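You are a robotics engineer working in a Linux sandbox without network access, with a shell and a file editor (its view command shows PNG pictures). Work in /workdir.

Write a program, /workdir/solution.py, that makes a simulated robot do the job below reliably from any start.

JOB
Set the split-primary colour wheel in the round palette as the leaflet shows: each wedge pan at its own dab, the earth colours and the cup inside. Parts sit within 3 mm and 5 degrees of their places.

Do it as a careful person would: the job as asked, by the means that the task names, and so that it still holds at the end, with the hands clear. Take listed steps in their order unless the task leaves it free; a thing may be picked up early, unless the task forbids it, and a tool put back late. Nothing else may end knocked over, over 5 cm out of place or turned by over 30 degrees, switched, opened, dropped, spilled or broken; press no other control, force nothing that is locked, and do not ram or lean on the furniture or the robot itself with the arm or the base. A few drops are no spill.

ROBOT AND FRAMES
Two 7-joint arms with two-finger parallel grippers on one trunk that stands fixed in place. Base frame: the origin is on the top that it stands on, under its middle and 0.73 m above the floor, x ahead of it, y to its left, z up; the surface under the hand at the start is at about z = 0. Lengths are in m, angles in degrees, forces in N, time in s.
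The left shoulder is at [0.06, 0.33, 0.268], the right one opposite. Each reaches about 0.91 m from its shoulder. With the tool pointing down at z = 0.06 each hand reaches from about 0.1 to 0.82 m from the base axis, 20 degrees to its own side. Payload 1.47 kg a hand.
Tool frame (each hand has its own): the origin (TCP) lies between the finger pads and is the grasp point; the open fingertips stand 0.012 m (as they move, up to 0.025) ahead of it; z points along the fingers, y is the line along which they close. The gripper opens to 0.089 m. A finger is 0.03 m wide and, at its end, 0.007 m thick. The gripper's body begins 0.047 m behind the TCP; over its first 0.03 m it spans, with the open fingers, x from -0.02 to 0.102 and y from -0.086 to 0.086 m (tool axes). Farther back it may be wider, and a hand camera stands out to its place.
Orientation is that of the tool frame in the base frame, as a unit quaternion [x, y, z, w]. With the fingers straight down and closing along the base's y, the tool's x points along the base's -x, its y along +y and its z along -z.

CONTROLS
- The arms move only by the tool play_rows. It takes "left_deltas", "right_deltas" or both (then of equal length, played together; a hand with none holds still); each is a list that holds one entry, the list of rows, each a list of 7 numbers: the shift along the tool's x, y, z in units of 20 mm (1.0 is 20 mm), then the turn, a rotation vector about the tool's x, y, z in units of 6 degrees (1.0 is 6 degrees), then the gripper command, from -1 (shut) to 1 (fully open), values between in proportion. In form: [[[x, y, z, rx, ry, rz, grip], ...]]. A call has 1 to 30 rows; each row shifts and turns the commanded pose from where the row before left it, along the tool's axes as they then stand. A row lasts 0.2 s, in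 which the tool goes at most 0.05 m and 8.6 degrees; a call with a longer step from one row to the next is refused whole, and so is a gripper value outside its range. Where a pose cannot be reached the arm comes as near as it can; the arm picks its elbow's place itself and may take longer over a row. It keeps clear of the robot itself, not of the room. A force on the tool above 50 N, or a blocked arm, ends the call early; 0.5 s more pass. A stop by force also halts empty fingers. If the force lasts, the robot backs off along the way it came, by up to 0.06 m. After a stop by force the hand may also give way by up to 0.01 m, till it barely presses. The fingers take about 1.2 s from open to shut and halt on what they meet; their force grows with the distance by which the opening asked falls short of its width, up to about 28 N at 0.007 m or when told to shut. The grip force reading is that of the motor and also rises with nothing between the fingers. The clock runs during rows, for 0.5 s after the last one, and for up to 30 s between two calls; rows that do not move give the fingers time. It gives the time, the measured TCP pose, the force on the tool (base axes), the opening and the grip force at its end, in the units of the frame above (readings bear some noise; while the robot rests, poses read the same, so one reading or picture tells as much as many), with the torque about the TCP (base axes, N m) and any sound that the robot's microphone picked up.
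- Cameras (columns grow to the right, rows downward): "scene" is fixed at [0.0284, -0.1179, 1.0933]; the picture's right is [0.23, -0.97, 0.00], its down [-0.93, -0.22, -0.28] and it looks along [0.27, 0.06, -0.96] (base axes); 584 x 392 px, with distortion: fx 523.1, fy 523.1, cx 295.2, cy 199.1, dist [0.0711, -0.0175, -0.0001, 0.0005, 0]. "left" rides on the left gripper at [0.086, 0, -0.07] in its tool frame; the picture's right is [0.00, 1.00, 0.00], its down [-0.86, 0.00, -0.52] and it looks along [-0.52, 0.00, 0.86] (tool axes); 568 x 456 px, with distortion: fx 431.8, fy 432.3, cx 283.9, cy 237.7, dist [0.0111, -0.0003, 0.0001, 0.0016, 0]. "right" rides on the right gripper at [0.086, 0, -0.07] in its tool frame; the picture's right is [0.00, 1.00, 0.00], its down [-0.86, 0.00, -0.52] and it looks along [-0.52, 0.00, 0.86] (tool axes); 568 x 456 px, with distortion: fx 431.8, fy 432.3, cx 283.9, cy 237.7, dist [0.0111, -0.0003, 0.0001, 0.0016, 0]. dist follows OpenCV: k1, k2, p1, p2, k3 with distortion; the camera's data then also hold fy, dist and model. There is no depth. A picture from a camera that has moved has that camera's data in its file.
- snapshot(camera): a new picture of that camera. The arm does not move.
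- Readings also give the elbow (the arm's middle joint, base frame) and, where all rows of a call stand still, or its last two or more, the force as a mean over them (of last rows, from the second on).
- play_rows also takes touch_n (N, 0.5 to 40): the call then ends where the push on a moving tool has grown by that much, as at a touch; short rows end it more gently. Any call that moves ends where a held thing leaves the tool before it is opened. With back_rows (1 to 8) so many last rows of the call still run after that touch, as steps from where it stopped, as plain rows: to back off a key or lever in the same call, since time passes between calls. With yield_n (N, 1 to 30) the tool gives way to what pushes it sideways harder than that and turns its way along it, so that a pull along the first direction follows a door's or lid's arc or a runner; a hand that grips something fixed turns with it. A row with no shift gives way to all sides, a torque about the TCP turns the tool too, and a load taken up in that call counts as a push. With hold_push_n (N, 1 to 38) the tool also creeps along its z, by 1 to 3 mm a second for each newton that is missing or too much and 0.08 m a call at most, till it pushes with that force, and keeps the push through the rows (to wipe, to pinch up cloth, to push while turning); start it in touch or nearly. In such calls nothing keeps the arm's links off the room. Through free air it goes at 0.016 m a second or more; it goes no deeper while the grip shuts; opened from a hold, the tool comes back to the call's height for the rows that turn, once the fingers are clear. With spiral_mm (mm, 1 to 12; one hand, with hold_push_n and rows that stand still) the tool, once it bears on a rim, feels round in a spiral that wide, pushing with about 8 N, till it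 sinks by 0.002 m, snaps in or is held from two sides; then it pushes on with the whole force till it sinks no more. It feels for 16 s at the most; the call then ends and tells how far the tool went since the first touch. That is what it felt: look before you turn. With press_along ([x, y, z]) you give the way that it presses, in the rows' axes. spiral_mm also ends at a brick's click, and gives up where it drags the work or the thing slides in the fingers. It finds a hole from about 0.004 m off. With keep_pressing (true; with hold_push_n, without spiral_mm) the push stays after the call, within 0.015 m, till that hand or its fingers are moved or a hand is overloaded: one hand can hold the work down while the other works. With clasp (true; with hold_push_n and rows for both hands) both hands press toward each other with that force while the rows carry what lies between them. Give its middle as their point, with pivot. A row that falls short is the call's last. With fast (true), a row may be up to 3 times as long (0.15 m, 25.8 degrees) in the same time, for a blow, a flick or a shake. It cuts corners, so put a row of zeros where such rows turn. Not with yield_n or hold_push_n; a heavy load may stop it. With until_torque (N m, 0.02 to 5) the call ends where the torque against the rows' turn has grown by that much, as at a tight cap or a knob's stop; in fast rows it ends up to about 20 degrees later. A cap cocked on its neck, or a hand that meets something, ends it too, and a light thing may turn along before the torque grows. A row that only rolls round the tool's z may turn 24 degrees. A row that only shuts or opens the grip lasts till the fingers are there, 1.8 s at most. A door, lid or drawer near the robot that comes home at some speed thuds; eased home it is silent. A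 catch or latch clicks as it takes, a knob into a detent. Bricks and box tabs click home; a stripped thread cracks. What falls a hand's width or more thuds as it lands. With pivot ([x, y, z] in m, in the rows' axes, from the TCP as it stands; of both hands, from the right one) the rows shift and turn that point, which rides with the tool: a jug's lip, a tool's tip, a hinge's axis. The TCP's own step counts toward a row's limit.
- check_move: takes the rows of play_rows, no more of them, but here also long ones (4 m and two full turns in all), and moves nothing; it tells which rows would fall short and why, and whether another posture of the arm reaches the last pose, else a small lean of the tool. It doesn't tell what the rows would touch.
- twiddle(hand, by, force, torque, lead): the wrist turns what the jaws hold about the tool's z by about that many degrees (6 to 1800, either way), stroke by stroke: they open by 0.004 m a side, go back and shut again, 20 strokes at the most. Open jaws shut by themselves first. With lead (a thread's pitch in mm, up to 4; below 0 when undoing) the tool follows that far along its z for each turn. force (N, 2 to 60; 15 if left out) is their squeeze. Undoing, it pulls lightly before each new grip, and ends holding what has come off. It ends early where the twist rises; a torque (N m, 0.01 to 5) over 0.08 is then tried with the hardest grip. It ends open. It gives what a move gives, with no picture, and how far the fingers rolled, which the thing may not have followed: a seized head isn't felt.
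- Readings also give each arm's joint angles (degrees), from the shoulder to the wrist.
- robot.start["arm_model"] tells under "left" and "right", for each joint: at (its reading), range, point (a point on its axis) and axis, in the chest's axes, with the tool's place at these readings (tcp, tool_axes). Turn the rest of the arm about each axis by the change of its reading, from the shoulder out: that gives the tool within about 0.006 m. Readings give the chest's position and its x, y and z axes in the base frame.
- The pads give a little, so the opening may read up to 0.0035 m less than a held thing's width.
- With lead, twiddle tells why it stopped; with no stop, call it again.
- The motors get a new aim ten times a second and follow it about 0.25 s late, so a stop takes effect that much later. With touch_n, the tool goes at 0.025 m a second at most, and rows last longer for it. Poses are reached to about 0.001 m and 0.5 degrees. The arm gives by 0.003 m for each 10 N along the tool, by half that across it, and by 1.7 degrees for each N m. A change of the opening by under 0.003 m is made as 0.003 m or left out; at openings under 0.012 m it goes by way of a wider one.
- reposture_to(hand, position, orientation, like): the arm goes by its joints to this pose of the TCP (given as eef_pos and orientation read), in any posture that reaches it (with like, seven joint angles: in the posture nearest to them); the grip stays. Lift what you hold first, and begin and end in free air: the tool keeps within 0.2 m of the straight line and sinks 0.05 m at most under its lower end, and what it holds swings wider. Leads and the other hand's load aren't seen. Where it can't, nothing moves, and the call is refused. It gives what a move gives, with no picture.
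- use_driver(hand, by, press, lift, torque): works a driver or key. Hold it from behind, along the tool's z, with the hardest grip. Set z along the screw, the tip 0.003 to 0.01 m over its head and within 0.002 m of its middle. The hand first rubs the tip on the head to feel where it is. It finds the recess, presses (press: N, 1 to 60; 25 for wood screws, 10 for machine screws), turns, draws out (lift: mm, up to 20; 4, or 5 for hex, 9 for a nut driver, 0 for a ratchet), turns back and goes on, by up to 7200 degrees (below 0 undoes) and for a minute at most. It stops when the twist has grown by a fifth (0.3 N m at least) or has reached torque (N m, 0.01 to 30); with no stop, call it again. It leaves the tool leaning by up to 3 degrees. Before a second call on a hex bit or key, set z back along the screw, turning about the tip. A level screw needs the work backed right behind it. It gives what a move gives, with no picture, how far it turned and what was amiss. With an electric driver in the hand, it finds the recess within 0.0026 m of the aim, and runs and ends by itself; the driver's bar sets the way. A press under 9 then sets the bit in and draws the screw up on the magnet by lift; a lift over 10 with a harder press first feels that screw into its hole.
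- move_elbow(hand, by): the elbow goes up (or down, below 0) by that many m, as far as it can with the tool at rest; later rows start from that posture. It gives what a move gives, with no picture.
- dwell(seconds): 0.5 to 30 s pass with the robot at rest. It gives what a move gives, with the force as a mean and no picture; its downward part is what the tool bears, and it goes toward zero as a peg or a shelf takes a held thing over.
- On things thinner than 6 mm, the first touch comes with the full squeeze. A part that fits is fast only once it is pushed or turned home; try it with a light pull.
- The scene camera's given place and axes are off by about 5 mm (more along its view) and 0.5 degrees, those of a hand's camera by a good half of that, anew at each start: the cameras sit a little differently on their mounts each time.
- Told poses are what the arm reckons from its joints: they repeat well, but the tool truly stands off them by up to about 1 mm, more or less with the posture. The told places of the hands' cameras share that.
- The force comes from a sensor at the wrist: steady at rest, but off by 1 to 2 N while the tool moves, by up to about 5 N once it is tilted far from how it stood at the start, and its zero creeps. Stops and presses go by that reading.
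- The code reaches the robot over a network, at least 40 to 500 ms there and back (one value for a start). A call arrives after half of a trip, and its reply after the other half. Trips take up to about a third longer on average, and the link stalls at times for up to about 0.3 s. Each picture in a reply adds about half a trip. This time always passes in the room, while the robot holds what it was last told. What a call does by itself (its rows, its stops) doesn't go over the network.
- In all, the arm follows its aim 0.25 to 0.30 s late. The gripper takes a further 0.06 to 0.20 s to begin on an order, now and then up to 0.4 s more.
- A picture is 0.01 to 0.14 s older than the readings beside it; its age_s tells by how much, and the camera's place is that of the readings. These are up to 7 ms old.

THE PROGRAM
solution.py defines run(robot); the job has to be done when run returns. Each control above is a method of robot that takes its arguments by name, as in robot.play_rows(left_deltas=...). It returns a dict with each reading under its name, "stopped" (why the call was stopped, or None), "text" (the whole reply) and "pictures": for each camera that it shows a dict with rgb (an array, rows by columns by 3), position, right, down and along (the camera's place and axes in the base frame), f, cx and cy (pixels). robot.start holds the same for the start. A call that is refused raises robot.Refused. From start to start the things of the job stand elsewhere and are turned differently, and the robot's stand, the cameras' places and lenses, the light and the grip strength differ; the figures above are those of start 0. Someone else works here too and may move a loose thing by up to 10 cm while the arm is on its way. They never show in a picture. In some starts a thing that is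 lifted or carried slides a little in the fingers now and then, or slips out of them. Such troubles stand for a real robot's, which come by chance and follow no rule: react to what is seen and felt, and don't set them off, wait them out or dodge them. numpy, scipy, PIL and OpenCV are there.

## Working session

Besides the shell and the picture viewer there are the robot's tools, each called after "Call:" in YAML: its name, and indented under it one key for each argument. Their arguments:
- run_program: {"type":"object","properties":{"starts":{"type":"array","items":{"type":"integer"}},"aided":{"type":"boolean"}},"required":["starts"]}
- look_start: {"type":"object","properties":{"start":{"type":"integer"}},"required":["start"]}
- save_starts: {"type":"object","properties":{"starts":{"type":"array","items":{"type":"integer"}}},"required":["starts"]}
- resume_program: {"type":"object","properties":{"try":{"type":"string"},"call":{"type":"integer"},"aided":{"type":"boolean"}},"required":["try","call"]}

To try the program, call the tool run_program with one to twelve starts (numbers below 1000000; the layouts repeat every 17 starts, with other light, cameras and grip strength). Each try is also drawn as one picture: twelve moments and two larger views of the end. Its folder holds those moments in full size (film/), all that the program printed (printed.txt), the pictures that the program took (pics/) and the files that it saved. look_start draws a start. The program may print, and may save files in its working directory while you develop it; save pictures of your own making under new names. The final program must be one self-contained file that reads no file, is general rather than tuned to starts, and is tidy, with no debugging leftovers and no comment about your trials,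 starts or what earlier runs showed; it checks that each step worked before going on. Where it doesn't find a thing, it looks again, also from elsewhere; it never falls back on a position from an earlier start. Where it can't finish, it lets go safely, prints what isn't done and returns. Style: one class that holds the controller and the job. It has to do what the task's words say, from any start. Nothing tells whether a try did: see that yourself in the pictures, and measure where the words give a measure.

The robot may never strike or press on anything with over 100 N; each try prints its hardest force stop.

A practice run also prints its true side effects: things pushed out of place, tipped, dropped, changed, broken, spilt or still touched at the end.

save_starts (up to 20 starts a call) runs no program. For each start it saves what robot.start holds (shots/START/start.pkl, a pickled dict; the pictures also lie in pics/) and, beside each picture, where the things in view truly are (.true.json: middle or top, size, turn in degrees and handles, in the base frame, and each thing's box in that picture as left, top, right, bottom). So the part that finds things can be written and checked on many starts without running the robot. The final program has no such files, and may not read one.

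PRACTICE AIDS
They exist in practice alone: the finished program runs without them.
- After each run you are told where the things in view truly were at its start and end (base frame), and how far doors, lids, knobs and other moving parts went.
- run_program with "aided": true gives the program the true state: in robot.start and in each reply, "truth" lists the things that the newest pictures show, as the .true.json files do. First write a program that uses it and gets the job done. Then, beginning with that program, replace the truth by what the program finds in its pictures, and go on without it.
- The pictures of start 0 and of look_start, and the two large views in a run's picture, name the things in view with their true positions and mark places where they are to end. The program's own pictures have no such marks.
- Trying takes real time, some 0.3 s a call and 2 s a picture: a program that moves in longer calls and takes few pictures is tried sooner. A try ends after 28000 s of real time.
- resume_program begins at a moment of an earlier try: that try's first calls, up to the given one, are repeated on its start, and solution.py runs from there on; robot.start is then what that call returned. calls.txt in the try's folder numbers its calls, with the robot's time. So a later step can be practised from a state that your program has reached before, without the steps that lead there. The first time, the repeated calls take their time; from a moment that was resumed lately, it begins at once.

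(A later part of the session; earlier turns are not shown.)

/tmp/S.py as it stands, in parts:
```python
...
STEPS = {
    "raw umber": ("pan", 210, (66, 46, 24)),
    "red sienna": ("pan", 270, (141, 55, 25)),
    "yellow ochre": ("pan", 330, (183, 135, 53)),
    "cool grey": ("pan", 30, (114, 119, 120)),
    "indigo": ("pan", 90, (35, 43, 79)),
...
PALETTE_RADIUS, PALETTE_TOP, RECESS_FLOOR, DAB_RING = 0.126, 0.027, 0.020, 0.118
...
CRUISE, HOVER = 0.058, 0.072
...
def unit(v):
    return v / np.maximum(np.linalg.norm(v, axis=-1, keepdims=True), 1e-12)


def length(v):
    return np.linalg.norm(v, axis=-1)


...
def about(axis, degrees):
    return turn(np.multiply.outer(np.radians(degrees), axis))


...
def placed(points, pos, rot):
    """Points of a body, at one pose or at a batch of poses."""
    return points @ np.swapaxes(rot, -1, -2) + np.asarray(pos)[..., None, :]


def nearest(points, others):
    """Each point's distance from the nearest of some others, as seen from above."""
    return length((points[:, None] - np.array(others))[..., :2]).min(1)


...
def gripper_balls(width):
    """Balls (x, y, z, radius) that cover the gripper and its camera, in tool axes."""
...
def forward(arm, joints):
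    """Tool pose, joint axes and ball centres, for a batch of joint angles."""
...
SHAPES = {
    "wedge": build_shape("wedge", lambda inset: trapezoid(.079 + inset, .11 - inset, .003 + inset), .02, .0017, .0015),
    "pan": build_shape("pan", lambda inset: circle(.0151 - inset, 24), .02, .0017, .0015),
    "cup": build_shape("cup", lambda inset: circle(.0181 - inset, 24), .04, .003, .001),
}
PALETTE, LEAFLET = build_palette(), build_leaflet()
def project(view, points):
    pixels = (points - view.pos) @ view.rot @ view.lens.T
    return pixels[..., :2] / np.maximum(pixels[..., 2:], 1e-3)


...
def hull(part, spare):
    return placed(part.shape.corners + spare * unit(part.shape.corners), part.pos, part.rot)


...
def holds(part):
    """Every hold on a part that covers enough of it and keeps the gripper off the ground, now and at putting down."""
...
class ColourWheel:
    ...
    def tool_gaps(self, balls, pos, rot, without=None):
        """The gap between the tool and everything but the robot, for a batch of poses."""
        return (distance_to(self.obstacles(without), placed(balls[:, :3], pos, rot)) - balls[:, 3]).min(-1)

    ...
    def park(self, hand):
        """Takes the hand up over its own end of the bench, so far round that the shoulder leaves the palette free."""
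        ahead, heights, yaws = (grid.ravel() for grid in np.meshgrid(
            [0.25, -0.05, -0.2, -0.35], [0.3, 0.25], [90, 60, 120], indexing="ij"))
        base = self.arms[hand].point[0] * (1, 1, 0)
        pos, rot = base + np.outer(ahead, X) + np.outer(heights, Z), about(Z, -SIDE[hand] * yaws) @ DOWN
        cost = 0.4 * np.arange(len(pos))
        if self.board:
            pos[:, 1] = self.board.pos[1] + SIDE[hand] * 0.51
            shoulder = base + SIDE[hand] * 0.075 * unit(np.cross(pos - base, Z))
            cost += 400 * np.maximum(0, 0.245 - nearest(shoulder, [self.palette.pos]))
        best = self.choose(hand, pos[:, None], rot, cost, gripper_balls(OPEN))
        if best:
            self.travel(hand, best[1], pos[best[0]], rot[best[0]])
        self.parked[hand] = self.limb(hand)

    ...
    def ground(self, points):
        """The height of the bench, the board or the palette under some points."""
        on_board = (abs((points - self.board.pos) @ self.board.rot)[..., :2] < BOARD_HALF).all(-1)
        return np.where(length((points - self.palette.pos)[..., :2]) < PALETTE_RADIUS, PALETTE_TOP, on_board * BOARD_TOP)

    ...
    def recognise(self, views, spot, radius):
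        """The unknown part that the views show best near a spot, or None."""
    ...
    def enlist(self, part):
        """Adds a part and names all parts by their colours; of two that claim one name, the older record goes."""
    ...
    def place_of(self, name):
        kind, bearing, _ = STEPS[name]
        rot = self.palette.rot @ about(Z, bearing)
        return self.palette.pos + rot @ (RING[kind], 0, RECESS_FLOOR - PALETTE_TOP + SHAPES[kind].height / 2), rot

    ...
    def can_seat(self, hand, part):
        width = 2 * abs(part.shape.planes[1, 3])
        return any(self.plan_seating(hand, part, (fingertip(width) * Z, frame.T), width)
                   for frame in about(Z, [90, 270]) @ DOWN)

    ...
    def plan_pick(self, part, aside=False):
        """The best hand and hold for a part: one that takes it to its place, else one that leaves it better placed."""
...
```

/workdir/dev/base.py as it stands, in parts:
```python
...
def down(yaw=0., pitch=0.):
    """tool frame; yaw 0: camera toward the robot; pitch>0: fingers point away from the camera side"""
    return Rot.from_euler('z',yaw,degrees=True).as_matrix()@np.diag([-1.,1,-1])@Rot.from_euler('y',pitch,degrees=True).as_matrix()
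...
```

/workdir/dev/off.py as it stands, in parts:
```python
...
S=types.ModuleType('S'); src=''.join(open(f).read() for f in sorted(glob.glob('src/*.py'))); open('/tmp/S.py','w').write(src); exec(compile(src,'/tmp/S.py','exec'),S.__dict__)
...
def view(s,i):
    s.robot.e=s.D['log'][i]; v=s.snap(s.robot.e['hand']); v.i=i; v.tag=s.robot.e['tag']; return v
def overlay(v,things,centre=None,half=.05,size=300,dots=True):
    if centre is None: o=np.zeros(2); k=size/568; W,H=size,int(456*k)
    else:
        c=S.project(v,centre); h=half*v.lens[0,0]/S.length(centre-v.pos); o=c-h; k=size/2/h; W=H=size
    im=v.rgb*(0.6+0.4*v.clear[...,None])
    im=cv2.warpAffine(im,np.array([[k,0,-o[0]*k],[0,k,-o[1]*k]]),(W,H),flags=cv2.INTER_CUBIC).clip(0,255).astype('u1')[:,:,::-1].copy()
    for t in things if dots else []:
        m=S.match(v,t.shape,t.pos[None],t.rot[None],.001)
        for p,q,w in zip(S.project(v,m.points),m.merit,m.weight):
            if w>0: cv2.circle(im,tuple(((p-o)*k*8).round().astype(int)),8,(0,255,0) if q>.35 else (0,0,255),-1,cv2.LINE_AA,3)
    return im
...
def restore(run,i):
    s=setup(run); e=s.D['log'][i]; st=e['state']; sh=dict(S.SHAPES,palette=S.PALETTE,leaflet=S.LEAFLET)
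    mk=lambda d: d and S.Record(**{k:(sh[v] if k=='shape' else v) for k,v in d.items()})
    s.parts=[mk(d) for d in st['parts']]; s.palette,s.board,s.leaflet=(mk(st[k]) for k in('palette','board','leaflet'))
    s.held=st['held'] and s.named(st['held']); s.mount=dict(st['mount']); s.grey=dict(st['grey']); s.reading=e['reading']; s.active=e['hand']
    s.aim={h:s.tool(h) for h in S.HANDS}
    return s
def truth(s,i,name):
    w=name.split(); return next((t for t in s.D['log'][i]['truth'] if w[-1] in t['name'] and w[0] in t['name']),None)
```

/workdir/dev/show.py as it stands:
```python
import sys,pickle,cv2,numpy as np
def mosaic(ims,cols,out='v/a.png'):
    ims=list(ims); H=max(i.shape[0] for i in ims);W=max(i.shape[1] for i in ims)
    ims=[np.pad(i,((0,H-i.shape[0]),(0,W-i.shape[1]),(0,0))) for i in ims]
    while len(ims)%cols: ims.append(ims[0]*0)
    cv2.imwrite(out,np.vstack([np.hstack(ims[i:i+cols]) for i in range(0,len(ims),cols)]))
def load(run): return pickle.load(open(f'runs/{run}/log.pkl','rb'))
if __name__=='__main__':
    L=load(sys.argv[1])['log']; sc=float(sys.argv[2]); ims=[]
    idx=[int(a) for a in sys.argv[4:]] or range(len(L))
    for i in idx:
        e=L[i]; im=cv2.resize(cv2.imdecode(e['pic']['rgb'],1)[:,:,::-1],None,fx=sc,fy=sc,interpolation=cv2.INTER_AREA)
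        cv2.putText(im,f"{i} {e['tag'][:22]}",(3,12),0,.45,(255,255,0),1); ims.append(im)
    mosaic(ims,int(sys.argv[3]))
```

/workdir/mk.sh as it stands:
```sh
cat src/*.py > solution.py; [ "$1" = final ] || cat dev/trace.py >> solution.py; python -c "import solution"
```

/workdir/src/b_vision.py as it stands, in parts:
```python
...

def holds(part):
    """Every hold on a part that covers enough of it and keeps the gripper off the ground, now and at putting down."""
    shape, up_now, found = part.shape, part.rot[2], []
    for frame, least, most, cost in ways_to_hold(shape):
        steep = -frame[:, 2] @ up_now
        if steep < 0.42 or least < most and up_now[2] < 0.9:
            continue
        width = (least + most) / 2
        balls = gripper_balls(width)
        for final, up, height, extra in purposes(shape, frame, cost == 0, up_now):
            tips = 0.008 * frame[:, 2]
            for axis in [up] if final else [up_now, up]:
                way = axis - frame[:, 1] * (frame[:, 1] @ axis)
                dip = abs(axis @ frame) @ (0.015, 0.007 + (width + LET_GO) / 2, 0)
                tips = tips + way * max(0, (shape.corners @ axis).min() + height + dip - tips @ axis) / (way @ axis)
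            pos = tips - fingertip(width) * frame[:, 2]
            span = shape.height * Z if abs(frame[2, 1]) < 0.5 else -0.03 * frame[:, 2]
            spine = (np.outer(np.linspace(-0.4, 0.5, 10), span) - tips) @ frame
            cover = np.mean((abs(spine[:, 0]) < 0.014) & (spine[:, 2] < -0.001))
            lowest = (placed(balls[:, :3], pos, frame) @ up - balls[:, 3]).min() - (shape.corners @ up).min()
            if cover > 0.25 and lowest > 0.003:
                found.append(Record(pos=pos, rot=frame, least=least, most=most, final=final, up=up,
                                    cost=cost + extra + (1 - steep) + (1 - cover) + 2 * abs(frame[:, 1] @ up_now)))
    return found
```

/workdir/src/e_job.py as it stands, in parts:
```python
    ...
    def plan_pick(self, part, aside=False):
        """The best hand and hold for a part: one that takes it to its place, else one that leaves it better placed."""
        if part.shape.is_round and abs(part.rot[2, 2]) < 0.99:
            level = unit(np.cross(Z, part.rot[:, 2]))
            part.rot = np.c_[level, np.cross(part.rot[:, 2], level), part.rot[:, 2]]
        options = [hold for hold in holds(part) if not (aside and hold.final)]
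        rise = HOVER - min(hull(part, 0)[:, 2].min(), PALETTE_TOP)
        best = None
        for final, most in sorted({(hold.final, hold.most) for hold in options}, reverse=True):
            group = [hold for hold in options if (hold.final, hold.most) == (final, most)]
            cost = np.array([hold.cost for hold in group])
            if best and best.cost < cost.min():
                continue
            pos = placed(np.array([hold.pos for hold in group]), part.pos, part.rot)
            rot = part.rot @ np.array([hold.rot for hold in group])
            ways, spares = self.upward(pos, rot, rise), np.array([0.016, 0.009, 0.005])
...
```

```bash
cd /workdir && cat > /tmp/e.py <<'E'
from dev.ed import *
sub("np.maximum(0, 0.245 - nearest(shoulder","np.maximum(0, 0.27 - nearest(shoulder")
E
python /tmp/e.py; sed -i 's/im=v.rgb\*(0.6/im=v.rgb\/S.GAIN*(0.6/' dev/off.py; cat > /tmp/t2.py <<'E'
from dev.off import *
s=restore('022_start1007',35); V=[view(s,i) for i in (32,33,34)]; f=s.recognise(V,np.array([.343,-.043,.03]),.03); s.enlist(f)
print(f.name,f.pos,f.rot[:,2],f.quality, s.palette.pos)
print(truth(s,34,'yellow ochre'))
cv2.imwrite('/tmp/o.png',np.hstack([overlay(v,[f],f.pos,.06,400) for v in V]))
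part=f
level = S.unit(np.cross(S.Z, part.rot[:, 2]))
part.rot = np.c_[level, np.cross(part.rot[:, 2], level), part.rot[:, 2]]
H=S.holds(part)
pos=S.placed(np.array([h.pos for h in H]),part.pos,part.rot); rot=part.rot@np.array([h.rot for h in H])
g=np.array([s.tool_gaps(S.gripper_balls(h.most+.005),p,r,part) for h,p,r in zip(H,pos,rot)])
for k in np.argsort(-g)[:8]: print(g[k].round(4),H[k].cost,H[k].up,pos[k],rot[k][:,2])
print([(p.name,p.pos) for p in s.parts if S.length(p.pos-f.pos)<.1])
E
python /tmp/t2.py
```

```text
yellow ochre [ 0.343 -0.044  0.034] [ 0.284  0.144 -0.948] 0.477587029258953 [ 0.339 -0.045  0.027]
{'name': 'yellow ochre round pan', 'centre': [0.344, -0.043, 0.034], 'size': [0.03, 0.03, 0.02], 'yaw': -107.0, 'tilt': 163, 'foot_top_z': [0.018, 0.05]}
-0.0006 21.217301362372293 [ 0.707  0.707 -0.   ] [ 0.341 -0.034  0.058] [ 0.108 -0.342 -0.934]
-0.0006 21.217301362372293 [-0.707  0.707 -0.   ] [ 0.35  -0.051  0.058] [-0.213  0.288 -0.934]
-0.0006 23.704008843705132 [ 0.     0.319 -0.948] [ 0.329 -0.04   0.058] [ 0.665 -0.428 -0.612]
-0.0006 23.704008843705132 [ 0.     0.319 -0.948] [ 0.338 -0.057  0.058] [ 0.046  0.79  -0.612]
-0.0007 23.770507399234027 [ 0.     0.319 -0.948] [ 0.347 -0.059  0.057] [-0.426  0.722 -0.545]
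-0.0007 23.77050739923403 [ 0.     0.319 -0.948] [ 0.333 -0.032  0.057] [ 0.332 -0.77  -0.545]
-0.0008 23.763690338554994 [ 0.     0.319 -0.948] [ 0.33  -0.034  0.056] [ 0.534 -0.7   -0.474]
-0.0008 23.763690338554994 [ 0.     0.319 -0.948] [ 0.343 -0.06   0.056] [-0.25   0.844 -0.474]
[('yellow ochre', array([ 0.343, -0.044,  0.034])), ('raw umber', array([ 0.297, -0.07 ,  0.03 ])), ('red sienna', array([ 0.34 , -0.095,  0.03 ]))]
```

View /tmp/o.png

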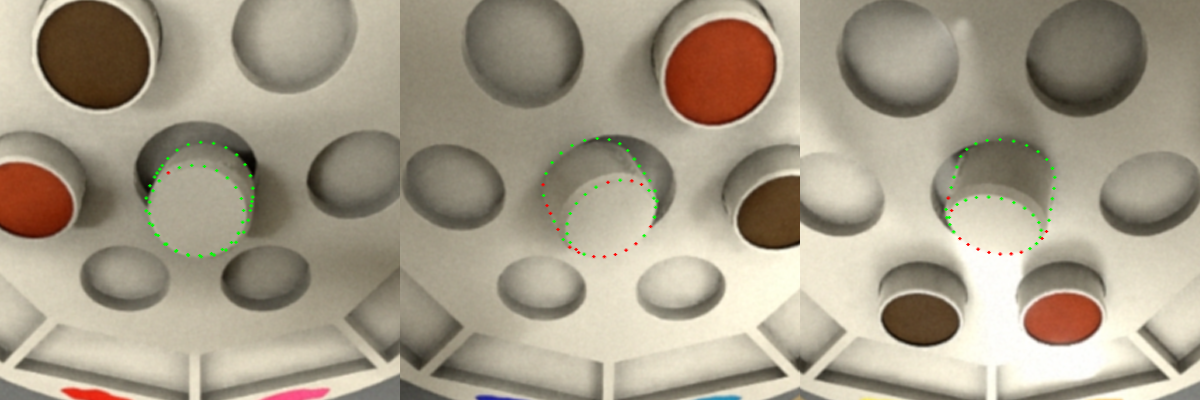

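```bash
cd /workdir && cat > /tmp/e.py <<'E'
from dev.ed import *
sub('def holds(part):\n    """Every hold on a part that covers enough of it and keeps the gripper off the ground, now and at putting down."""','def holds(part, sunk):\n    """Every hold that covers enough of a part, sunk so far in a recess, and keeps the gripper off the ground."""')
sub("            for axis in [up] if final else [up_now, up]:\n","            for axis, clear in [(up, height)] if final else [(up_now, max(height, sunk + 0.002)), (up, height)]:\n")
sub("(shape.corners @ axis).min() + height + dip","(shape.corners @ axis).min() + clear + dip")
sub("""        options = [hold for hold in holds(part) if not (aside and hold.final)]
        rise = HOVER - min(hull(part, 0)[:, 2].min(), PALETTE_TOP)
""","""        foot = hull(part, 0)[:, 2].min()
        options = [hold for hold in holds(part, self.ground(part.pos) - foot) if not (aside and hold.final)]
        rise = HOVER - min(foot, PALETTE_TOP)
""")
E
python /tmp/e.py; cat > /tmp/t2.py <<'E'
from dev.off import *
s=restore('022_start1007',35); V=[view(s,i) for i in (32,33,34)]; f=s.recognise(V,np.array([.343,-.043,.03]),.03); s.enlist(f)
def show(p): print(p and (p.hand,p.hold.final,round(p.cost,1),p.hold.up,p.way[-1],p.rot[:,2],p.opening))
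show(s.plan_pick(f))
for name,z,r in (('flat upside-down in the middle',.03,S.about(S.X,180)),('on side in the middle',.0351,S.about(S.X,90)),('upright',.03,np.eye(3))):
    f.pos=np.r_[s.palette.pos[:2],z]; f.rot=r; print(name); show(s.plan_pick(f))
p,_=s.place_of('yellow ochre')
for name,z,r in (('flat upside-down in own',.03,S.about(S.X,180)),('on side in own',.037,S.about(S.X,90)),('tilt',.034,S.about(S.X,20))):
    f.pos=np.r_[p[:2],z]; f.rot=r; print(name); show(s.plan_pick(f))
E
python /tmp/t2.py
```

```text
('left', False, np.float64(22.4), array([ 0.,  1., -0.]), array([ 0.35 , -0.04 ,  0.057]), array([-0.176, -0.09 , -0.98 ]), np.float64(0.04594163481348908))
flat upside-down in the middle
('left', False, np.float64(24.9), array([ 0.,  0., -1.]), array([ 0.341, -0.041,  0.056]), array([-0.129, -0.224, -0.966]), np.float64(0.04594163481348908))
on side in the middle
('left', False, np.float64(14.6), array([0.   , 0.259, 0.966]), array([ 0.339, -0.059,  0.057]), array([ 0.   ,  0.707, -0.707]), np.float64(0.03894163481348908))
upright
('left', True, np.float64(2.4), array([0., 0., 1.]), array([ 0.339, -0.045,  0.057]), array([ 0.,  0., -1.]), np.float64(0.04594163481348908))
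flat upside-down in own
('left', False, np.float64(25.0), array([ 0.,  0., -1.]), array([ 0.384, -0.066,  0.056]), array([-0.129, -0.224, -0.966]), np.float64(0.04594163481348908))
on side in own
('left', False, np.float64(14.5), array([0.   , 0.259, 0.966]), array([ 0.382, -0.084,  0.058]), array([ 0.   ,  0.707, -0.707]), np.float64(0.03894163481348908))
tilt
('left', True, np.float64(3.4), array([0., 0., 1.]), array([ 0.382, -0.078,  0.057]), array([ 0.   ,  0.342, -0.94 ]), np.float64(0.03894163481348908))
```

```bash
cd /workdir && sh mk.sh && grep -c sunk solution.py && grep -n "0.27 - nearest" solution.py && python -c "import solution"
```

```text
3
849:            cost += 400 * np.maximum(0, 0.27 - nearest(shoulder, [self.palette.pos]))
```

Call:
run_program:
  starts: [2,53,1007,1022,1026,1030]
  aided: true

```text
start 2: the program ran to its end; ended at 982 s after 634 calls; force stops 0; side effects: none; picture: runs/024_start2/film.png
truly, at the start (base frame, m): scarlet wedge pan middle [0.318, 0.22, 0.022], turned 86.0 degrees; gamboge wedge pan middle [0.371, 0.023, 0.022], turned 27.0 degrees; lemon yellow wedge pan middle [0.303, -0.456, 0.022], turned -152.0 degrees; mixed green wedge pan middle [0.214, 0.029, 0.022], turned -176.0 degrees; phthalo blue wedge pan middle [0.417, -0.497, 0.022], turned -17.0 degrees; ultramarine wedge pan middle [0.258, 0.145, 0.022], turned -82.0 degrees; mixed violet wedge pan middle [0.384, -0.331, 0.022], turned 173.0 degrees; permanent rose wedge pan middle [0.151, -0.543, 0.022], turned -20.0 degrees; yellow ochre round pan middle [0.29, 0.055, 0.022], turned -90.0 degrees; red sienna round pan middle [0.204, -0.472, 0.022], turned 174.0 degrees; raw umber round pan middle [0.452, 0.198, 0.015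], turned 90.0 degrees; sap green round pan middle [0.253, -0.554, 0.022], turned -93.0 degrees; indigo round pan middle [0.124, 0.144, 0.015], turned 87.0 degrees; cool grey round pan middle [0.29, -0.345, 0.022], turned -90.0 degrees; steel dipper cup middle [0.395, -0.388, 0.032], turned 23.0 degrees; colour wheel leaflet middle [0.552, -0.164, 0.133], turned -88.0 degrees
truly, at the end (base frame, m): scarlet wedge pan middle [0.379, -0.177, 0.03], turned -110.0 degrees; mixed orange wedge pan middle [0.338, -0.227, 0.03], turned -150.0 degrees; gamboge wedge pan middle [0.274, -0.237, 0.03], turned 170.0 degrees; lemon yellow wedge pan middle [0.218, -0.205, 0.03], turned 130.0 degrees; mixed green wedge pan middle [0.195, -0.145, 0.03], turned 90.0 degrees; phthalo blue wedge pan middle [0.218, -0.085, 0.03], turned 50.0 degrees; ultramarine wedge pan middle [0.274, -0.052, 0.03], turned 10.0 degrees; mixed violet wedge pan middle [0.337, -0.063, 0.03], turned -30.0 degrees; permanent rose wedge pan middle [0.379, -0.112, 0.03], turned -70.0 degrees; yellow ochre round pan middle [0.332, -0.169, 0.03], turned -105.0 degrees; red sienna round pan middle [0.29, -0.193, 0.03], turned -141.0 degrees; raw umber round pan middle [0.248, -0.169, 0.03], turned 75.0 degrees; sap green round pan middle [0.248, -0.121, 0.03], turned -80.0 degrees; indigo round pan middle [0.29, -0.097, 0.03], turned -37.0 degrees; cool grey round pan middle [0.332, -0.121, 0.03], turned -16.0 degrees; steel dipper cup middle [0.29, -0.145, 0.04], turned 25.0 degrees
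The colour wheel is set.

pics 101 cpu 62

start 53: the program ran to its end; ended at 1157 s after 637 calls; force stops 0; side effects: none; picture: runs/024_start53/film.png
truly, at the start (base frame, m): scarlet wedge pan middle [0.318, 0.22, 0.022], turned 86.0 degrees; gamboge wedge pan middle [0.371, 0.023, 0.022], turned 27.0 degrees; lemon yellow wedge pan middle [0.303, -0.456, 0.022], turned -152.0 degrees; mixed green wedge pan middle [0.214, 0.029, 0.022], turned -176.0 degrees; phthalo blue wedge pan middle [0.417, -0.497, 0.022], turned -17.0 degrees; ultramarine wedge pan middle [0.258, 0.145, 0.022], turned -82.0 degrees; mixed violet wedge pan middle [0.384, -0.331, 0.022], turned 173.0 degrees; permanent rose wedge pan middle [0.151, -0.543, 0.022], turned -20.0 degrees; yellow ochre round pan middle [0.29, 0.055, 0.022], turned -90.0 degrees; red sienna round pan middle [0.204, -0.472, 0.022], turned 174.0 degrees; raw umber round pan middle [0.452, 0.198, 0.015], turned 90.0 degrees; sap green round pan middle [0.253, -0.554, 0.022], turned -93.0 degrees; indigo round pan middle [0.124, 0.144, 0.015], turned 87.0 degrees; cool grey round pan middle [0.29, -0.345, 0.022], turned -90.0 degrees; steel dipper cup middle [0.395, -0.388, 0.032], turned 23.0 degrees; colour wheel leaflet middle [0.552, -0.164, 0.133], turned -88.0 degrees
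truly, at the end (base frame, m): scarlet wedge pan middle [0.379, -0.178, 0.03], turned -110.0 degrees; mixed orange wedge pan middle [0.337, -0.227, 0.03], turned -150.0 degrees; gamboge wedge pan middle [0.273, -0.237, 0.03], turned 170.0 degrees; lemon yellow wedge pan middle [0.218, -0.205, 0.03], turned 130.0 degrees; mixed green wedge pan middle [0.196, -0.146, 0.03], turned 90.0 degrees; phthalo blue wedge pan middle [0.218, -0.084, 0.03], turned 50.0 degrees; ultramarine wedge pan middle [0.273, -0.052, 0.03], turned 10.0 degrees; mixed violet wedge pan middle [0.337, -0.063, 0.03], turned -30.0 degrees; permanent rose wedge pan middle [0.379, -0.113, 0.03], turned -70.0 degrees; yellow ochre round pan middle [0.332, -0.169, 0.03], turned -120.0 degrees; red sienna round pan middle [0.29, -0.193, 0.03], turned -102.0 degrees; raw umber round pan middle [0.248, -0.169, 0.03], turned 59.0 degrees; sap green round pan middle [0.248, -0.121, 0.03], turned 88.0 degrees; indigo round pan middle [0.29, -0.096, 0.03], turned 123.0 degrees; cool grey round pan middle [0.332, -0.12, 0.03], turned 12.0 degrees; steel dipper cup middle [0.29, -0.145, 0.04], turned 114.0 degrees
The colour wheel is set.

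pics 99 cpu 59

start 1007: the program ran to its end; ended at 893 s after 574 calls; force stops 0; side effects: none; picture: runs/024_start1007/film.png
truly, at the start (base frame, m): scarlet wedge pan middle [0.364, 0.348, 0.022], turned -42.0 degrees; mixed orange wedge pan middle [0.248, -0.245, 0.022], turned 8.0 degrees; gamboge wedge pan middle [0.465, 0.135, 0.022], turned -71.0 degrees; lemon yellow wedge pan middle [0.352, -0.315, 0.022], turned 0.0 degrees; mixed green wedge pan middle [0.258, 0.141, 0.022], turned -56.0 degrees; phthalo blue wedge pan middle [0.453, -0.461, 0.022], turned -143.0 degrees; ultramarine wedge pan middle [0.327, 0.219, 0.022], turned -12.0 degrees; mixed violet wedge pan middle [0.432, -0.245, 0.022], turned 0.0 degrees; permanent rose wedge pan middle [0.258, -0.46, 0.022], turned -148.0 degrees; yellow ochre round pan middle [0.377, 0.131, 0.022], turned 162.0 degrees; red sienna round pan middle [0.26, -0.317, 0.022], turned 163.0 degrees; raw umber round pan middle [0.476, 0.287, 0.022], turned 92.0 degrees; sap green round pan middle [0.314, -0.379, 0.022], turned 4.0 degrees; indigo round pan middle [0.186, 0.239, 0.015], turned 51.0 degrees; cool grey round pan middle [0.34, -0.245, 0.022], turned -90.0 degrees; steel dipper cup middle [0.462, -0.326, 0.032], turned -25.0 degrees
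truly, at the end (base frame, m): scarlet wedge pan middle [0.428, -0.077, 0.03], turned -110.0 degrees; mixed orange wedge pan middle [0.388, -0.127, 0.03], turned -150.0 degrees; gamboge wedge pan middle [0.323, -0.138, 0.03], turned 170.0 degrees; lemon yellow wedge pan middle [0.267, -0.105, 0.03], turned 130.0 degrees; mixed green wedge pan middle [0.245, -0.044, 0.03], turned 90.0 degrees; phthalo blue wedge pan middle [0.267, 0.016, 0.03], turned 50.0 degrees; ultramarine wedge pan middle [0.324, 0.048, 0.03], turned 10.0 degrees; mixed violet wedge pan middle [0.387, 0.037, 0.03], turned -30.0 degrees; permanent rose wedge pan middle [0.429, -0.012, 0.03], turned -70.0 degrees; yellow ochre round pan middle [0.382, -0.07, 0.03], turned -109.0 degrees; red sienna round pan middle [0.34, -0.094, 0.03], turned 147.0 degrees; raw umber round pan middle [0.298, -0.069, 0.03], turned 92.0 degrees; sap green round pan middle [0.298, -0.021, 0.03], turned 128.0 degrees; indigo round pan middle [0.34, 0.004, 0.03], turned 119.0 degrees; cool grey round pan middle [0.382, -0.02, 0.03], turned -60.0 degrees; steel dipper cup middle [0.34, -0.044, 0.04], turned 63.0 degrees
The colour wheel is set.

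pics 98 cpu 70

start 1022: the program ran to its end; ended at 1426 s after 864 calls; force stops 0; side effects: none; picture: runs/024_start1022/film.png
truly, at the start (base frame, m): scarlet wedge pan middle [0.318, 0.22, 0.022], turned 86.0 degrees; mixed orange wedge pan middle [0.229, -0.351, 0.022], turned 53.0 degrees; gamboge wedge pan middle [0.371, 0.023, 0.022], turned 27.0 degrees; lemon yellow wedge pan middle [0.303, -0.456, 0.022], turned -152.0 degrees; mixed green wedge pan middle [0.214, 0.029, 0.022], turned -176.0 degrees; phthalo blue wedge pan middle [0.417, -0.497, 0.022], turned -17.0 degrees; ultramarine wedge pan middle [0.258, 0.145, 0.022], turned -82.0 degrees; mixed violet wedge pan middle [0.384, -0.331, 0.022], turned 173.0 degrees; permanent rose wedge pan middle [0.151, -0.543, 0.022], turned -20.0 degrees; yellow ochre round pan middle [0.29, 0.055, 0.022], turned -90.0 degrees; red sienna round pan middle [0.204, -0.472, 0.022], turned 174.0 degrees; raw umber round pan middle [0.452, 0.198, 0.015], turned 90.0 degrees; sap green round pan middle [0.253, -0.554, 0.022], turned -93.0 degrees; indigo round pan middle [0.124, 0.144, 0.015], turned 87.0 degrees; cool grey round pan middle [0.29, -0.345, 0.022], turned -90.0 degrees; steel dipper cup middle [0.395, -0.388, 0.032], turned 23.0 degrees
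truly, at the end (base frame, m): scarlet wedge pan middle [0.38, -0.177, 0.03], turned -110.0 degrees; mixed orange wedge pan middle [0.338, -0.227, 0.03], turned -150.0 degrees; gamboge wedge pan middle [0.274, -0.238, 0.03], turned 170.0 degrees; lemon yellow wedge pan middle [0.218, -0.205, 0.03], turned 130.0 degrees; mixed green wedge pan middle [0.196, -0.145, 0.03], turned 90.0 degrees; phthalo blue wedge pan middle [0.218, -0.085, 0.03], turned 50.0 degrees; ultramarine wedge pan middle [0.274, -0.052, 0.03], turned 10.0 degrees; mixed violet wedge pan middle [0.338, -0.063, 0.03], turned -30.0 degrees; permanent rose wedge pan middle [0.379, -0.112, 0.03], turned -70.0 degrees; yellow ochre round pan middle [0.332, -0.17, 0.03], turned -104.0 degrees; red sienna round pan middle [0.29, -0.193, 0.03], turned 168.0 degrees; raw umber round pan middle [0.248, -0.169, 0.03], turned -177.0 degrees; sap green round pan middle [0.248, -0.121, 0.03], turned -79.0 degrees; indigo round pan middle [0.29, -0.097, 0.03], turned 169.0 degrees; cool grey round pan middle [0.332, -0.121, 0.03], turned -86.0 degrees; steel dipper cup middle [0.291, -0.145, 0.04], turned -162.0 degrees
The colour wheel is set.

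pics 149 cpu 129

start 1026: the program ran to its end; ended at 1216 s after 760 calls; force stops 0; side effects: none; picture: runs/024_start1026/film.png
truly, at the start (base frame, m): scarlet wedge pan middle [0.398, 0.161, 0.022], turned 157.0 degrees; mixed orange wedge pan middle [0.239, -0.414, 0.022], turned 41.0 degrees; gamboge wedge pan middle [0.429, -0.013, 0.022], turned -66.0 degrees; lemon yellow wedge pan middle [0.339, -0.506, 0.022], turned 89.0 degrees; mixed green wedge pan middle [0.208, -0.003, 0.022], turned -161.0 degrees; phthalo blue wedge pan middle [0.452, -0.568, 0.022], turned 124.0 degrees; ultramarine wedge pan middle [0.315, 0.078, 0.022], turned -75.0 degrees; mixed violet wedge pan middle [0.452, -0.359, 0.022], turned 165.0 degrees; permanent rose wedge pan middle [0.249, -0.591, 0.022], turned 175.0 degrees; yellow ochre round pan middle [0.345, -0.026, 0.022], turned 127.0 degrees; red sienna round pan middle [0.205, -0.498, 0.022], turned 176.0 degrees; raw umber round pan middle [0.445, 0.089, 0.022], turned -74.0 degrees; sap green round pan middle [0.329, -0.647, 0.015], turned -2.0 degrees; indigo round pan middle [0.247, 0.066, 0.022], turned -52.0 degrees; cool grey round pan middle [0.38, -0.405, 0.022], turned 164.0 degrees; steel dipper cup middle [0.405, -0.493, 0.032], turned -31.0 degrees
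truly, at the end (base frame, m): scarlet wedge pan middle [0.43, -0.227, 0.03], turned -110.0 degrees; mixed orange wedge pan middle [0.387, -0.278, 0.03], turned -150.0 degrees; gamboge wedge pan middle [0.324, -0.289, 0.03], turned 169.0 degrees; lemon yellow wedge pan middle [0.268, -0.256, 0.03], turned 129.0 degrees; mixed green wedge pan middle [0.246, -0.195, 0.03], turned 90.0 degrees; phthalo blue wedge pan middle [0.268, -0.134, 0.03], turned 50.0 degrees; ultramarine wedge pan middle [0.324, -0.102, 0.03], turned 10.0 degrees; mixed violet wedge pan middle [0.387, -0.113, 0.03], turned -30.0 degrees; permanent rose wedge pan middle [0.429, -0.162, 0.03], turned -70.0 degrees; yellow ochre round pan middle [0.383, -0.22, 0.03], turned 119.0 degrees; red sienna round pan middle [0.341, -0.244, 0.03], turned -78.0 degrees; raw umber round pan middle [0.298, -0.219, 0.03], turned -38.0 degrees; sap green round pan middle [0.297, -0.171, 0.03], turned 34.0 degrees; indigo round pan middle [0.341, -0.146, 0.03], turned -83.0 degrees; cool grey round pan middle [0.382, -0.17, 0.03], turned -120.0 degrees; steel dipper cup middle [0.34, -0.195, 0.04], turned -14.0 degrees
The colour wheel is set.

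pics 137 cpu 114

start 1030: the program ran to its end; ended at 1107 s after 650 calls; force stops 0; side effects: none; picture: runs/024_start1030/film.png
truly, at the start (base frame, m): scarlet wedge pan middle [0.279, 0.292, 0.022], turned 125.0 degrees; mixed orange wedge pan middle [0.253, -0.289, 0.022], turned -88.0 degrees; gamboge wedge pan middle [0.382, 0.105, 0.022], turned 169.0 degrees; lemon yellow wedge pan middle [0.288, -0.37, 0.022], turned 148.0 degrees; mixed green wedge pan middle [0.134, 0.081, 0.015], turned -89.0 degrees; phthalo blue wedge pan middle [0.44, -0.534, 0.015], turned 50.0 degrees; ultramarine wedge pan middle [0.275, 0.191, 0.022], turned -12.0 degrees; mixed violet wedge pan middle [0.396, -0.276, 0.022], turned -134.0 degrees; permanent rose wedge pan middle [0.141, -0.453, 0.019], turned -177.0 degrees; yellow ochre round pan middle [0.29, 0.105, 0.022], turned -90.0 degrees; red sienna round pan middle [0.17, -0.362, 0.022], turned -147.0 degrees; raw umber round pan middle [0.382, 0.166, 0.022], turned 120.0 degrees; sap green round pan middle [0.276, -0.444, 0.022], turned -157.0 degrees; indigo round pan middle [0.152, 0.228, 0.022], turned 149.0 degrees; cool grey round pan middle [0.312, -0.255, 0.022], turned -13.0 degrees; steel dipper cup middle [0.421, -0.382, 0.032], turned -159.0 degrees
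truly, at the end (base frame, m): scarlet wedge pan middle [0.379, -0.127, 0.03], turned -110.0 degrees; mixed orange wedge pan middle [0.337, -0.177, 0.03], turned -150.0 degrees; gamboge wedge pan middle [0.274, -0.187, 0.03], turned 170.0 degrees; lemon yellow wedge pan middle [0.218, -0.155, 0.03], turned 130.0 degrees; mixed green wedge pan middle [0.196, -0.095, 0.03], turned 90.0 degrees; phthalo blue wedge pan middle [0.218, -0.034, 0.03], turned 50.0 degrees; ultramarine wedge pan middle [0.273, -0.002, 0.03], turned 10.0 degrees; mixed violet wedge pan middle [0.337, -0.013, 0.03], turned -30.0 degrees; permanent rose wedge pan middle [0.379, -0.062, 0.03], turned -70.0 degrees; yellow ochre round pan middle [0.332, -0.119, 0.03], turned -148.0 degrees; red sienna round pan middle [0.29, -0.143, 0.03], turned 162.0 degrees; raw umber round pan middle [0.248, -0.119, 0.03], turned 77.0 degrees; sap green round pan middle [0.247, -0.071, 0.03], turned 13.0 degrees; indigo round pan middle [0.291, -0.046, 0.03], turned 13.0 degrees; cool grey round pan middle [0.332, -0.071, 0.03], turned -75.0 degrees; steel dipper cup middle [0.29, -0.094, 0.04], turned -157.0 degrees
The colour wheel is set.

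pics 107 cpu 91
```

```bash
cd /workdir && python dev/chk.py '024*'; for r in 024_start2 024_start53 024_start1007; do echo == $r; grep -E "NEAR|STOP|LEANT|REFUSED|NO |SHOVE|INJECT|SOUND|CHECK|None cpu" runs/$r/trace.txt | cut -c1-200 | head -30; done
```

```text
runs/024_start1007 False [ 0.34  -0.045] xy z yaw tilt [1.1 0.  0.  0. ] min gap 0.042
runs/024_start1022 True [ 0.29  -0.145] xy z yaw tilt [1.2 0.  0.  0. ] min gap 0.022
runs/024_start1026 False [ 0.34  -0.195] xy z yaw tilt [1.2 0.  1.  0. ] min gap 0.017
runs/024_start1030 False [ 0.29  -0.095] xy z yaw tilt [1.1 0.  0.  0. ] min gap 0.029
runs/024_start2 True [ 0.29  -0.145] xy z yaw tilt [1.1 0.  0.  0. ] min gap 0.022
runs/024_start53 True [ 0.29  -0.145] xy z yaw tilt [1.2 0.  0.  0. ] min gap 0.019
== 024_start2
 910 #91 NO PICK mixed orange 0.0473
== 024_start53
 475 #45 NO PICK cool grey 0.0455
 553 #51 NEAR reposture_to 295 left gap 0.019 [137.4, -52.8, -33.6, 174.5, -54.9, 81.2, -35.8]
1107 #93 REFUSED reposture_to it found no way there; nothing moved
1109 #93 REFUSED reposture_to it found no way there; nothing moved
1111 #93 REFUSED reposture_to it found no way there; nothing moved
== 024_start1007
 140 #18 INJECT raw umber [-19.1   1.9   0. ]
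 232 #28 INJECT yellow ochre [-29.6 -10.5  -0. ]
 449 #51 NO PICK indigo 0.0454
```

```bash
cd /workdir && for r in 024_start1022 024_start1026 024_start1030; do echo == $r; grep -E "NEAR|STOP|LEANT|REFUSED|NO |SHOVE|INJECT|SOUND|CHECK|None cpu|final False" runs/$r/trace.txt | cut -c1-170 | head -40; done
```

```text
== 024_start1022
 200 #27 PLAN raw umber 91.4 left final False cost 12.6 w 0.030 open 0.046 tooltilt 16 up [0.  0.3 1. ] cpu 0.3
 283 #32 INJECT raw umber [-13.8  21.2  -0. ]
 477 #59 PLAN raw umber 101.1 right final False cost 14.2 w 0.030 open 0.046 tooltilt 56 up [0.  0.3 1. ] cpu 0.3
 552 #66 PLAN red sienna 0.0 right final False cost 11.7 w 0.030 open 0.046 tooltilt 15 up [0. 0. 1.] cpu 3.6
 672 #77 INJECT cool grey [-0.2 -2.3 -0. ]
 688 #80 PLAN indigo 92.3 left final False cost 13.6 w 0.030 open 0.046 tooltilt 32 up [0. 0. 1.] cpu 0.3
 701 #80 NO TRAVEL left [142. -52. -34. 175. -54.  81. -35.]
 701 #80 NO PICK indigo 0.0452
 701 #80 PLAN indigo 92.3 left final False cost 13.9 w 0.030 open 0.046 tooltilt 47 up [0.  0.3 1. ] cpu 0.3
 843 #91 INJECT steel cup [-6.3  0.1 -0. ]
 892 #99 PLAN steel cup 61.1 right final False cost 15.9 w 0.036 open 0.045 tooltilt 29 up [0.  0.5 0.9] cpu 0.9
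 991 #107 INJECT permanent rose [ 17.3 -23.4  -0. ]
1076 #116 PLAN lemon yellow 0.0 right final False cost 11.9 w 0.031 open 0.047 tooltilt 15 up [0. 0. 1.] cpu 1.4
1218 #127 NO PICK phthalo blue 0.0469
1383 #143 REFUSED reposture_to it found no way there; nothing moved
1385 #143 REFUSED reposture_to it found no way there; nothing moved
1386 #143 REFUSED reposture_to it found no way there; nothing moved
== 024_start1026
 185 #23 INJECT raw umber [19.6 29.2  0. ]
 281 #33 INJECT yellow ochre [ 8.7 -6.6  0. ]
 377 #43 PLAN sap green 91.7 right final False cost 12.8 w 0.030 open 0.046 tooltilt 17 up [0.  0.3 1. ] cpu 1.2
 445 #48 INJECT sap green [-37.2   6.6   0. ]
 565 #61 INJECT scarlet [-22.8  27.8  -0. ]
 788 #88 NEAR reposture_to 477 left gap 0.017 [8.3, -56.0, 23.1, 137.4, -42.1, 73.9, 32.0]
 896 #102 NO PICK lemon yellow 0.0471
1118 #126 PLAN mixed orange 0.0 right final False cost 11.9 w 0.031 open 0.047 tooltilt 15 up [0. 0. 1.] cpu 1.2
== 024_start1030
 160 #20 PLAN red sienna 0.0 right final False cost 11.8 w 0.030 open 0.046 tooltilt 30 up [0. 0. 1.] cpu 8.0
 238 #25 INJECT red sienna [ 5.6 -3.7  0. ]
 278 #29 NO PICK yellow ochre 0.0451
 351 #36 INJECT cool grey [ 7.8 -5.6 -0. ]
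 433 #43 REFUSED reposture_to it found no way there; nothing moved
 435 #43 REFUSED reposture_to it found no way there; nothing moved
 478 #46 INJECT sap green [-1.4 -5.6  0. ]
 527 #52 PLAN permanent rose 17.3 right final False cost 12.5 w 0.031 open 0.047 tooltilt 28 up [0. 0. 1.] cpu 1.2
 598 #57 INJECT permanent rose [-0.3 22.  -0. ]
 926 #89 PLAN mixed green 26.0 None cpu 0.5
 926 #89 SHOVE mixed green ('right', array([142. ,  22.5,  29.2, 142. ,  82.5,  29.2]), 45.0) cpu 1.3
 989 #94 REFUSED reposture_to it found no way there; nothing moved
1008 #96 PLAN mixed orange 0.0 right final False cost 12.0 w 0.031 open 0.047 tooltilt 15 up [0. 0. 1.] cpu 0.8
```

```bash
cd /workdir && awk '$1>=920 && $1<=1010' runs/024_start1030/trace.txt | cut -c1-190; echo; awk '$1>=900 && $1<=945' runs/024_start2/trace.txt | cut -c1-190; echo; awk '$1>=283 && $1<=480' runs/024_start1022/trace.txt | cut -c1-170 | head -50
```

```text
 926 #89   track mixed violet True q0.79 free 0.80 moved [-0.3  0.1 -0. ] off [-0.3  0.1 -0. ]
 926 #89 PLAN mixed green 26.0 None cpu 0.5
 926 #89 SHOVE mixed green ('right', array([142. ,  22.5,  29.2, 142. ,  82.5,  29.2]), 45.0) cpu 1.3
 934 #90   track mixed green True q0.45 free 0.58 moved [-2.   0.3  0. ]
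 945 #90 forget mixed green shove
 963 #93   rec [134. 100.] wedge [116.  128.9  10. ] t0.0 q0.81 s261 c[ 31. 141.  45.]
 963 #93   enlist mixed green 16
 963 #93 PLAN mixed green 0.0 left final True cost 4.3 w 0.031 open 0.040 tooltilt 0 up [0. 0. 1.] cpu 0.2
 978 #94   track mixed green True q0.82 free 0.83 moved [ 0.2  0.1 -0. ]
 989 #94 REFUSED reposture_to it found no way there; nothing moved
 997 #95   inhand q0.58 free 0.59 d0.4 [0. 0. 0.] [0. 0. 0.] 0.0307
 997 #95   pal True q0.47 [-0.2  1.3 -0. ]
1008 #96   track mixed green True q0.76 free 0.76 moved [ 0.4 -0.1  0. ] off [ 0.4 -0.1  0. ]
1008 #96 PLAN mixed orange 0.0 right final False cost 12.0 w 0.031 open 0.047 tooltilt 15 up [0. 0. 1.] cpu 0.8

 910 #91   track mixed orange False q0.05 free 0.04 moved [2.1 1.6 0. ]
 910 #91 forget mixed orange approach
 910 #91 NO PICK mixed orange 0.0473
 930 #94   pal True q0.88 [ 0.2 -1.2  0. ]
 930 #94   rec [ 310. -318.] wedge [ 296.  -350.1   22. ] t0.0 q0.84 s274 c[196.  79.   6.]
 930 #94   enlist mixed orange 16
 930 #94 PLAN mixed orange 0.0 right final True cost 1.8 w 0.031 open 0.047 tooltilt 0 up [0. 0. 1.] cpu 0.2
 937 #95   track mixed orange True q0.88 free 0.89 moved [ 0.1  0.  -0. ]

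 283 #32 INJECT raw umber [-13.8  21.2  -0. ]
 283 #32 forget raw umber still_held
 307 #35   pal True q0.87 [-0.3  0.1 -0. ]
 307 #35   rec [ 204. -145.] None
 307 #35   rec [ 228. -205.] pan [ 245.9 -167.6   37. ] t99.5 q0.42 s20 cNone
 307 #35   rec [228. -85.] None
 307 #35   rec [ 288. -231.] None
 307 #35   rec [ 288. -145.] pan [ 245.9 -167.6   37. ] t99.6 q0.42 s20 cNone
 307 #35   rec [288. -61.] None
 307 #35   rec [ 348. -205.] None
 307 #35   rec [348. -85.] wedge [ 378.6 -113.2   34.6] t174.9 q0.34 s21 cNone
 307 #35   rec [ 374. -145.] None
 307 #35   rec [ 82. -11.] None
 307 #35   rec [ -50. -327.] None
 337 #38   rec [ 246. -168.] pan [ 246.1 -167.3   36.2] t100.8 q0.51 s34 c[71. 49. 30.]
 345 #40   rec [ 246. -167.] None
 362 #43   rec [ 379. -113.] None
 439 #54   pal True q0.86 [ 0.4 -0.2  0. ]
 439 #54   rec [424. 287.] None
 439 #54   rec [ 204. -145.] pan [ 247.8 -171.4   32.7] t81.8 q0.35 s10 c[81. 73. 65.]
 439 #54   rec [ 230. -207.] pan [ 246.1 -167.6   36.4] t98.7 q0.45 s20 c[100.  79.  58.]
 439 #54   rec [230. -85.] None
 439 #54   rec [ 290. -231.] None
 439 #54   rec [ 290. -145.] pan [ 245.7 -167.3   36. ] t101.5 q0.47 s20 cNone
 439 #54   rec [290. -61.] None
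 439 #54   rec [ 350. -207.] None
 439 #54   rec [350. -85.] None
 439 #54   rec [ 374. -145.] None
 439 #54   rec [ 422. -575.] None
 439 #54   rec [ 90. -11.] None
 439 #54   rec [158. 283.] None
 439 #54   rec [ -40. -305.] None
 439 #54   rec [ -30. -327.] None
 468 #57   rec [ 246. -167.] pan [ 245.7 -167.1   36.2] t101.6 q0.46 s20 cNone
 477 #59   rec [ 246. -167.] pan [ 245.6 -167.4   36.2] t101.1 q0.51 s36 c[83. 52. 27.]
 477 #59   enlist raw umber 16
 477 #59 PLAN raw umber 101.1 right final False cost 14.2 w 0.030 open 0.046 tooltilt 56 up [0.  0.3 1. ] cpu 0.3
```

```bash
cd /workdir && cat > /tmp/t3.py <<'E'
from dev.off import *
s=restore('024_start2',20)
p0=s.palette.pos.copy(); l0=s.leaflet.pos.copy()
def teleport(hand,q,*a):
    f=S.forward(s.arms[hand],q); s.reading=dict(s.reading)
    s.reading[hand+'_joint angles']=np.degrees(q); s.reading[hand+'_eef_pos']=f.pos[0]; s.reading[hand+'_orientation']=S.Rotation.from_matrix(f.rot[0]).as_quat(); s.tele.append(hand); return True
s.travel=teleport; s.held=None
for x in (.24,.29,.34,.39,.44):
  for y in (-.245,-.195,-.145,-.045,.055,.105,.155,.205):
    d=np.array([x,y,p0[2]])-p0
    s.palette.pos=p0+d; s.board.pos=s.palette.pos*(1,1,0); s.leaflet.pos=l0+d; s.parts=[]; s.tele=[]
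    for h in S.HANDS: s.active=h; s.park(h)
    bad=[];one=0
    for name,(kind,_,_) in S.STEPS.items():
        pos,rot=s.place_of(name); part=S.Record(name=name,shape=S.SHAPES[kind],pos=pos,rot=rot)
        ok=[]
        for h in S.HANDS: s.active=h; ok.append(s.can_seat(h,part))
        if not any(ok): bad.append((name,pos[:2].round(3)))
        one+=sum(ok)==1
        s.parts.append(part)
    print(x,y,s.tele,'one-handed',one,bad,flush=True)
E
time python /tmp/t3.py
```

```text
0.24 -0.245 ['left', 'right'] one-handed 2 [('lemon yellow', array([ 0.168, -0.306])), ('mixed green', array([ 0.146, -0.245]))]
0.24 -0.195 ['left', 'right'] one-handed 3 [('lemon yellow', array([ 0.168, -0.256]))]
0.24 -0.145 ['left', 'right'] one-handed 2 []
0.24 -0.045 ['left', 'right'] one-handed 1 [('mixed green', array([ 0.146, -0.045]))]
0.24 0.055 ['left', 'right'] one-handed 1 [('lemon yellow', array([ 0.168, -0.006])), ('mixed green', array([0.146, 0.055]))]
0.24 0.105 ['left', 'right'] one-handed 0 [('lemon yellow', array([0.168, 0.044])), ('phthalo blue', array([0.168, 0.166]))]
0.24 0.155 ['left', 'right'] one-handed 3 []
0.24 0.205 ['left', 'right'] one-handed 3 [('phthalo blue', array([0.168, 0.266])), ('mixed green', array([0.146, 0.205]))]
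0.29 -0.245 ['left', 'right'] one-handed 2 []
0.29 -0.195 ['left', 'right'] one-handed 0 []
0.29 -0.145 ['left', 'right'] one-handed 1 []
0.29 -0.045 ['left', 'right'] one-handed 0 []
0.29 0.055 ['left', 'right'] one-handed 0 []
0.29 0.105 ['left', 'right'] one-handed 0 []
0.29 0.155 ['left', 'right'] one-handed 1 []
0.29 0.205 ['left', 'right'] one-handed 0 []
0.34 -0.245 ['left', 'right'] one-handed 2 []
0.34 -0.195 ['left', 'right'] one-handed 0 []
0.34 -0.145 ['left', 'right'] one-handed 0 []
0.34 -0.045 ['left', 'right'] one-handed 0 []
0.34 0.055 ['left', 'right'] one-handed 0 []
0.34 0.105 ['left', 'right'] one-handed 0 []
0.34 0.155 ['left', 'right'] one-handed 0 []
0.34 0.205 ['left', 'right'] one-handed 0 []
0.39 -0.245 ['left', 'right'] one-handed 3 []
0.39 -0.195 ['left', 'right'] one-handed 0 []
0.39 -0.145 ['left', 'right'] one-handed 0 []
0.39 -0.045 ['left', 'right'] one-handed 0 []
0.39 0.055 ['left', 'right'] one-handed 0 []
0.39 0.105 ['left', 'right'] one-handed 0 []
0.39 0.155 ['left', 'right'] one-handed 0 []
0.39 0.205 ['left', 'right'] one-handed 1 []
0.44 -0.245 ['left', 'right'] one-handed 5 []
0.44 -0.195 ['left', 'right'] one-handed 2 []
0.44 -0.145 ['left', 'right'] one-handed 0 []
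0.44 -0.045 ['left', 'right'] one-handed 0 []
0.44 0.055 ['left', 'right'] one-handed 0 []
0.44 0.105 ['left', 'right'] one-handed 0 []
0.44 0.155 ['left', 'right'] one-handed 0 []
0.44 0.205 ['left', 'right'] one-handed 3 []
real	2m16.581s
user	2m12.423s
sys	0m4.240s
```

```bash
cd /workdir && cat > /tmp/t4.py <<'E'
from dev.off import *
tiles=[]
for run in ('024_start2','024_start1007','024_start1026','024_start1030'):
    s=restore(run,20); L=s.leaflet
    sheet=S.placed(np.array([(.135,.21,.265),(.135,-.21,.265),(0,-.21,0),(0,.21,0)]),L.pos,L.rot)
    W,H=700,495; best=np.zeros((H,W)); out=np.zeros((H,W,3))
    for i in range(0,len(s.D['log'])):
        v=view(s,i)
        if ((sheet-v.pos)@v.rot[:,2]).min()<.03: continue
        M=cv2.getPerspectiveTransform(np.float32([(0,0),(W,0),(W,H),(0,H)]),np.float32(S.project(v,sheet)))
        f=lambda im: cv2.warpPerspective(im,M,(W,H),flags=cv2.INTER_LINEAR|cv2.WARP_INVERSE_MAP)
        n=L.rot@S.LEAFLET.planes[0,:3]; d=v.pos-sheet.mean(0)
        w=f(v.clear)*(n@d)/S.length(d)**2; m=w>best; best[m]=w[m]; out[m]=f(v.rgb)[m]/100
    tiles.append(out.clip(0,255).astype('u1')[:,:,::-1])
cv2.imwrite('/tmp/o.png',np.vstack([np.hstack(tiles[:2]),np.hstack(tiles[2:])]))
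E
python /tmp/t4.py; ls shots | wc -l
```

```text
17
```

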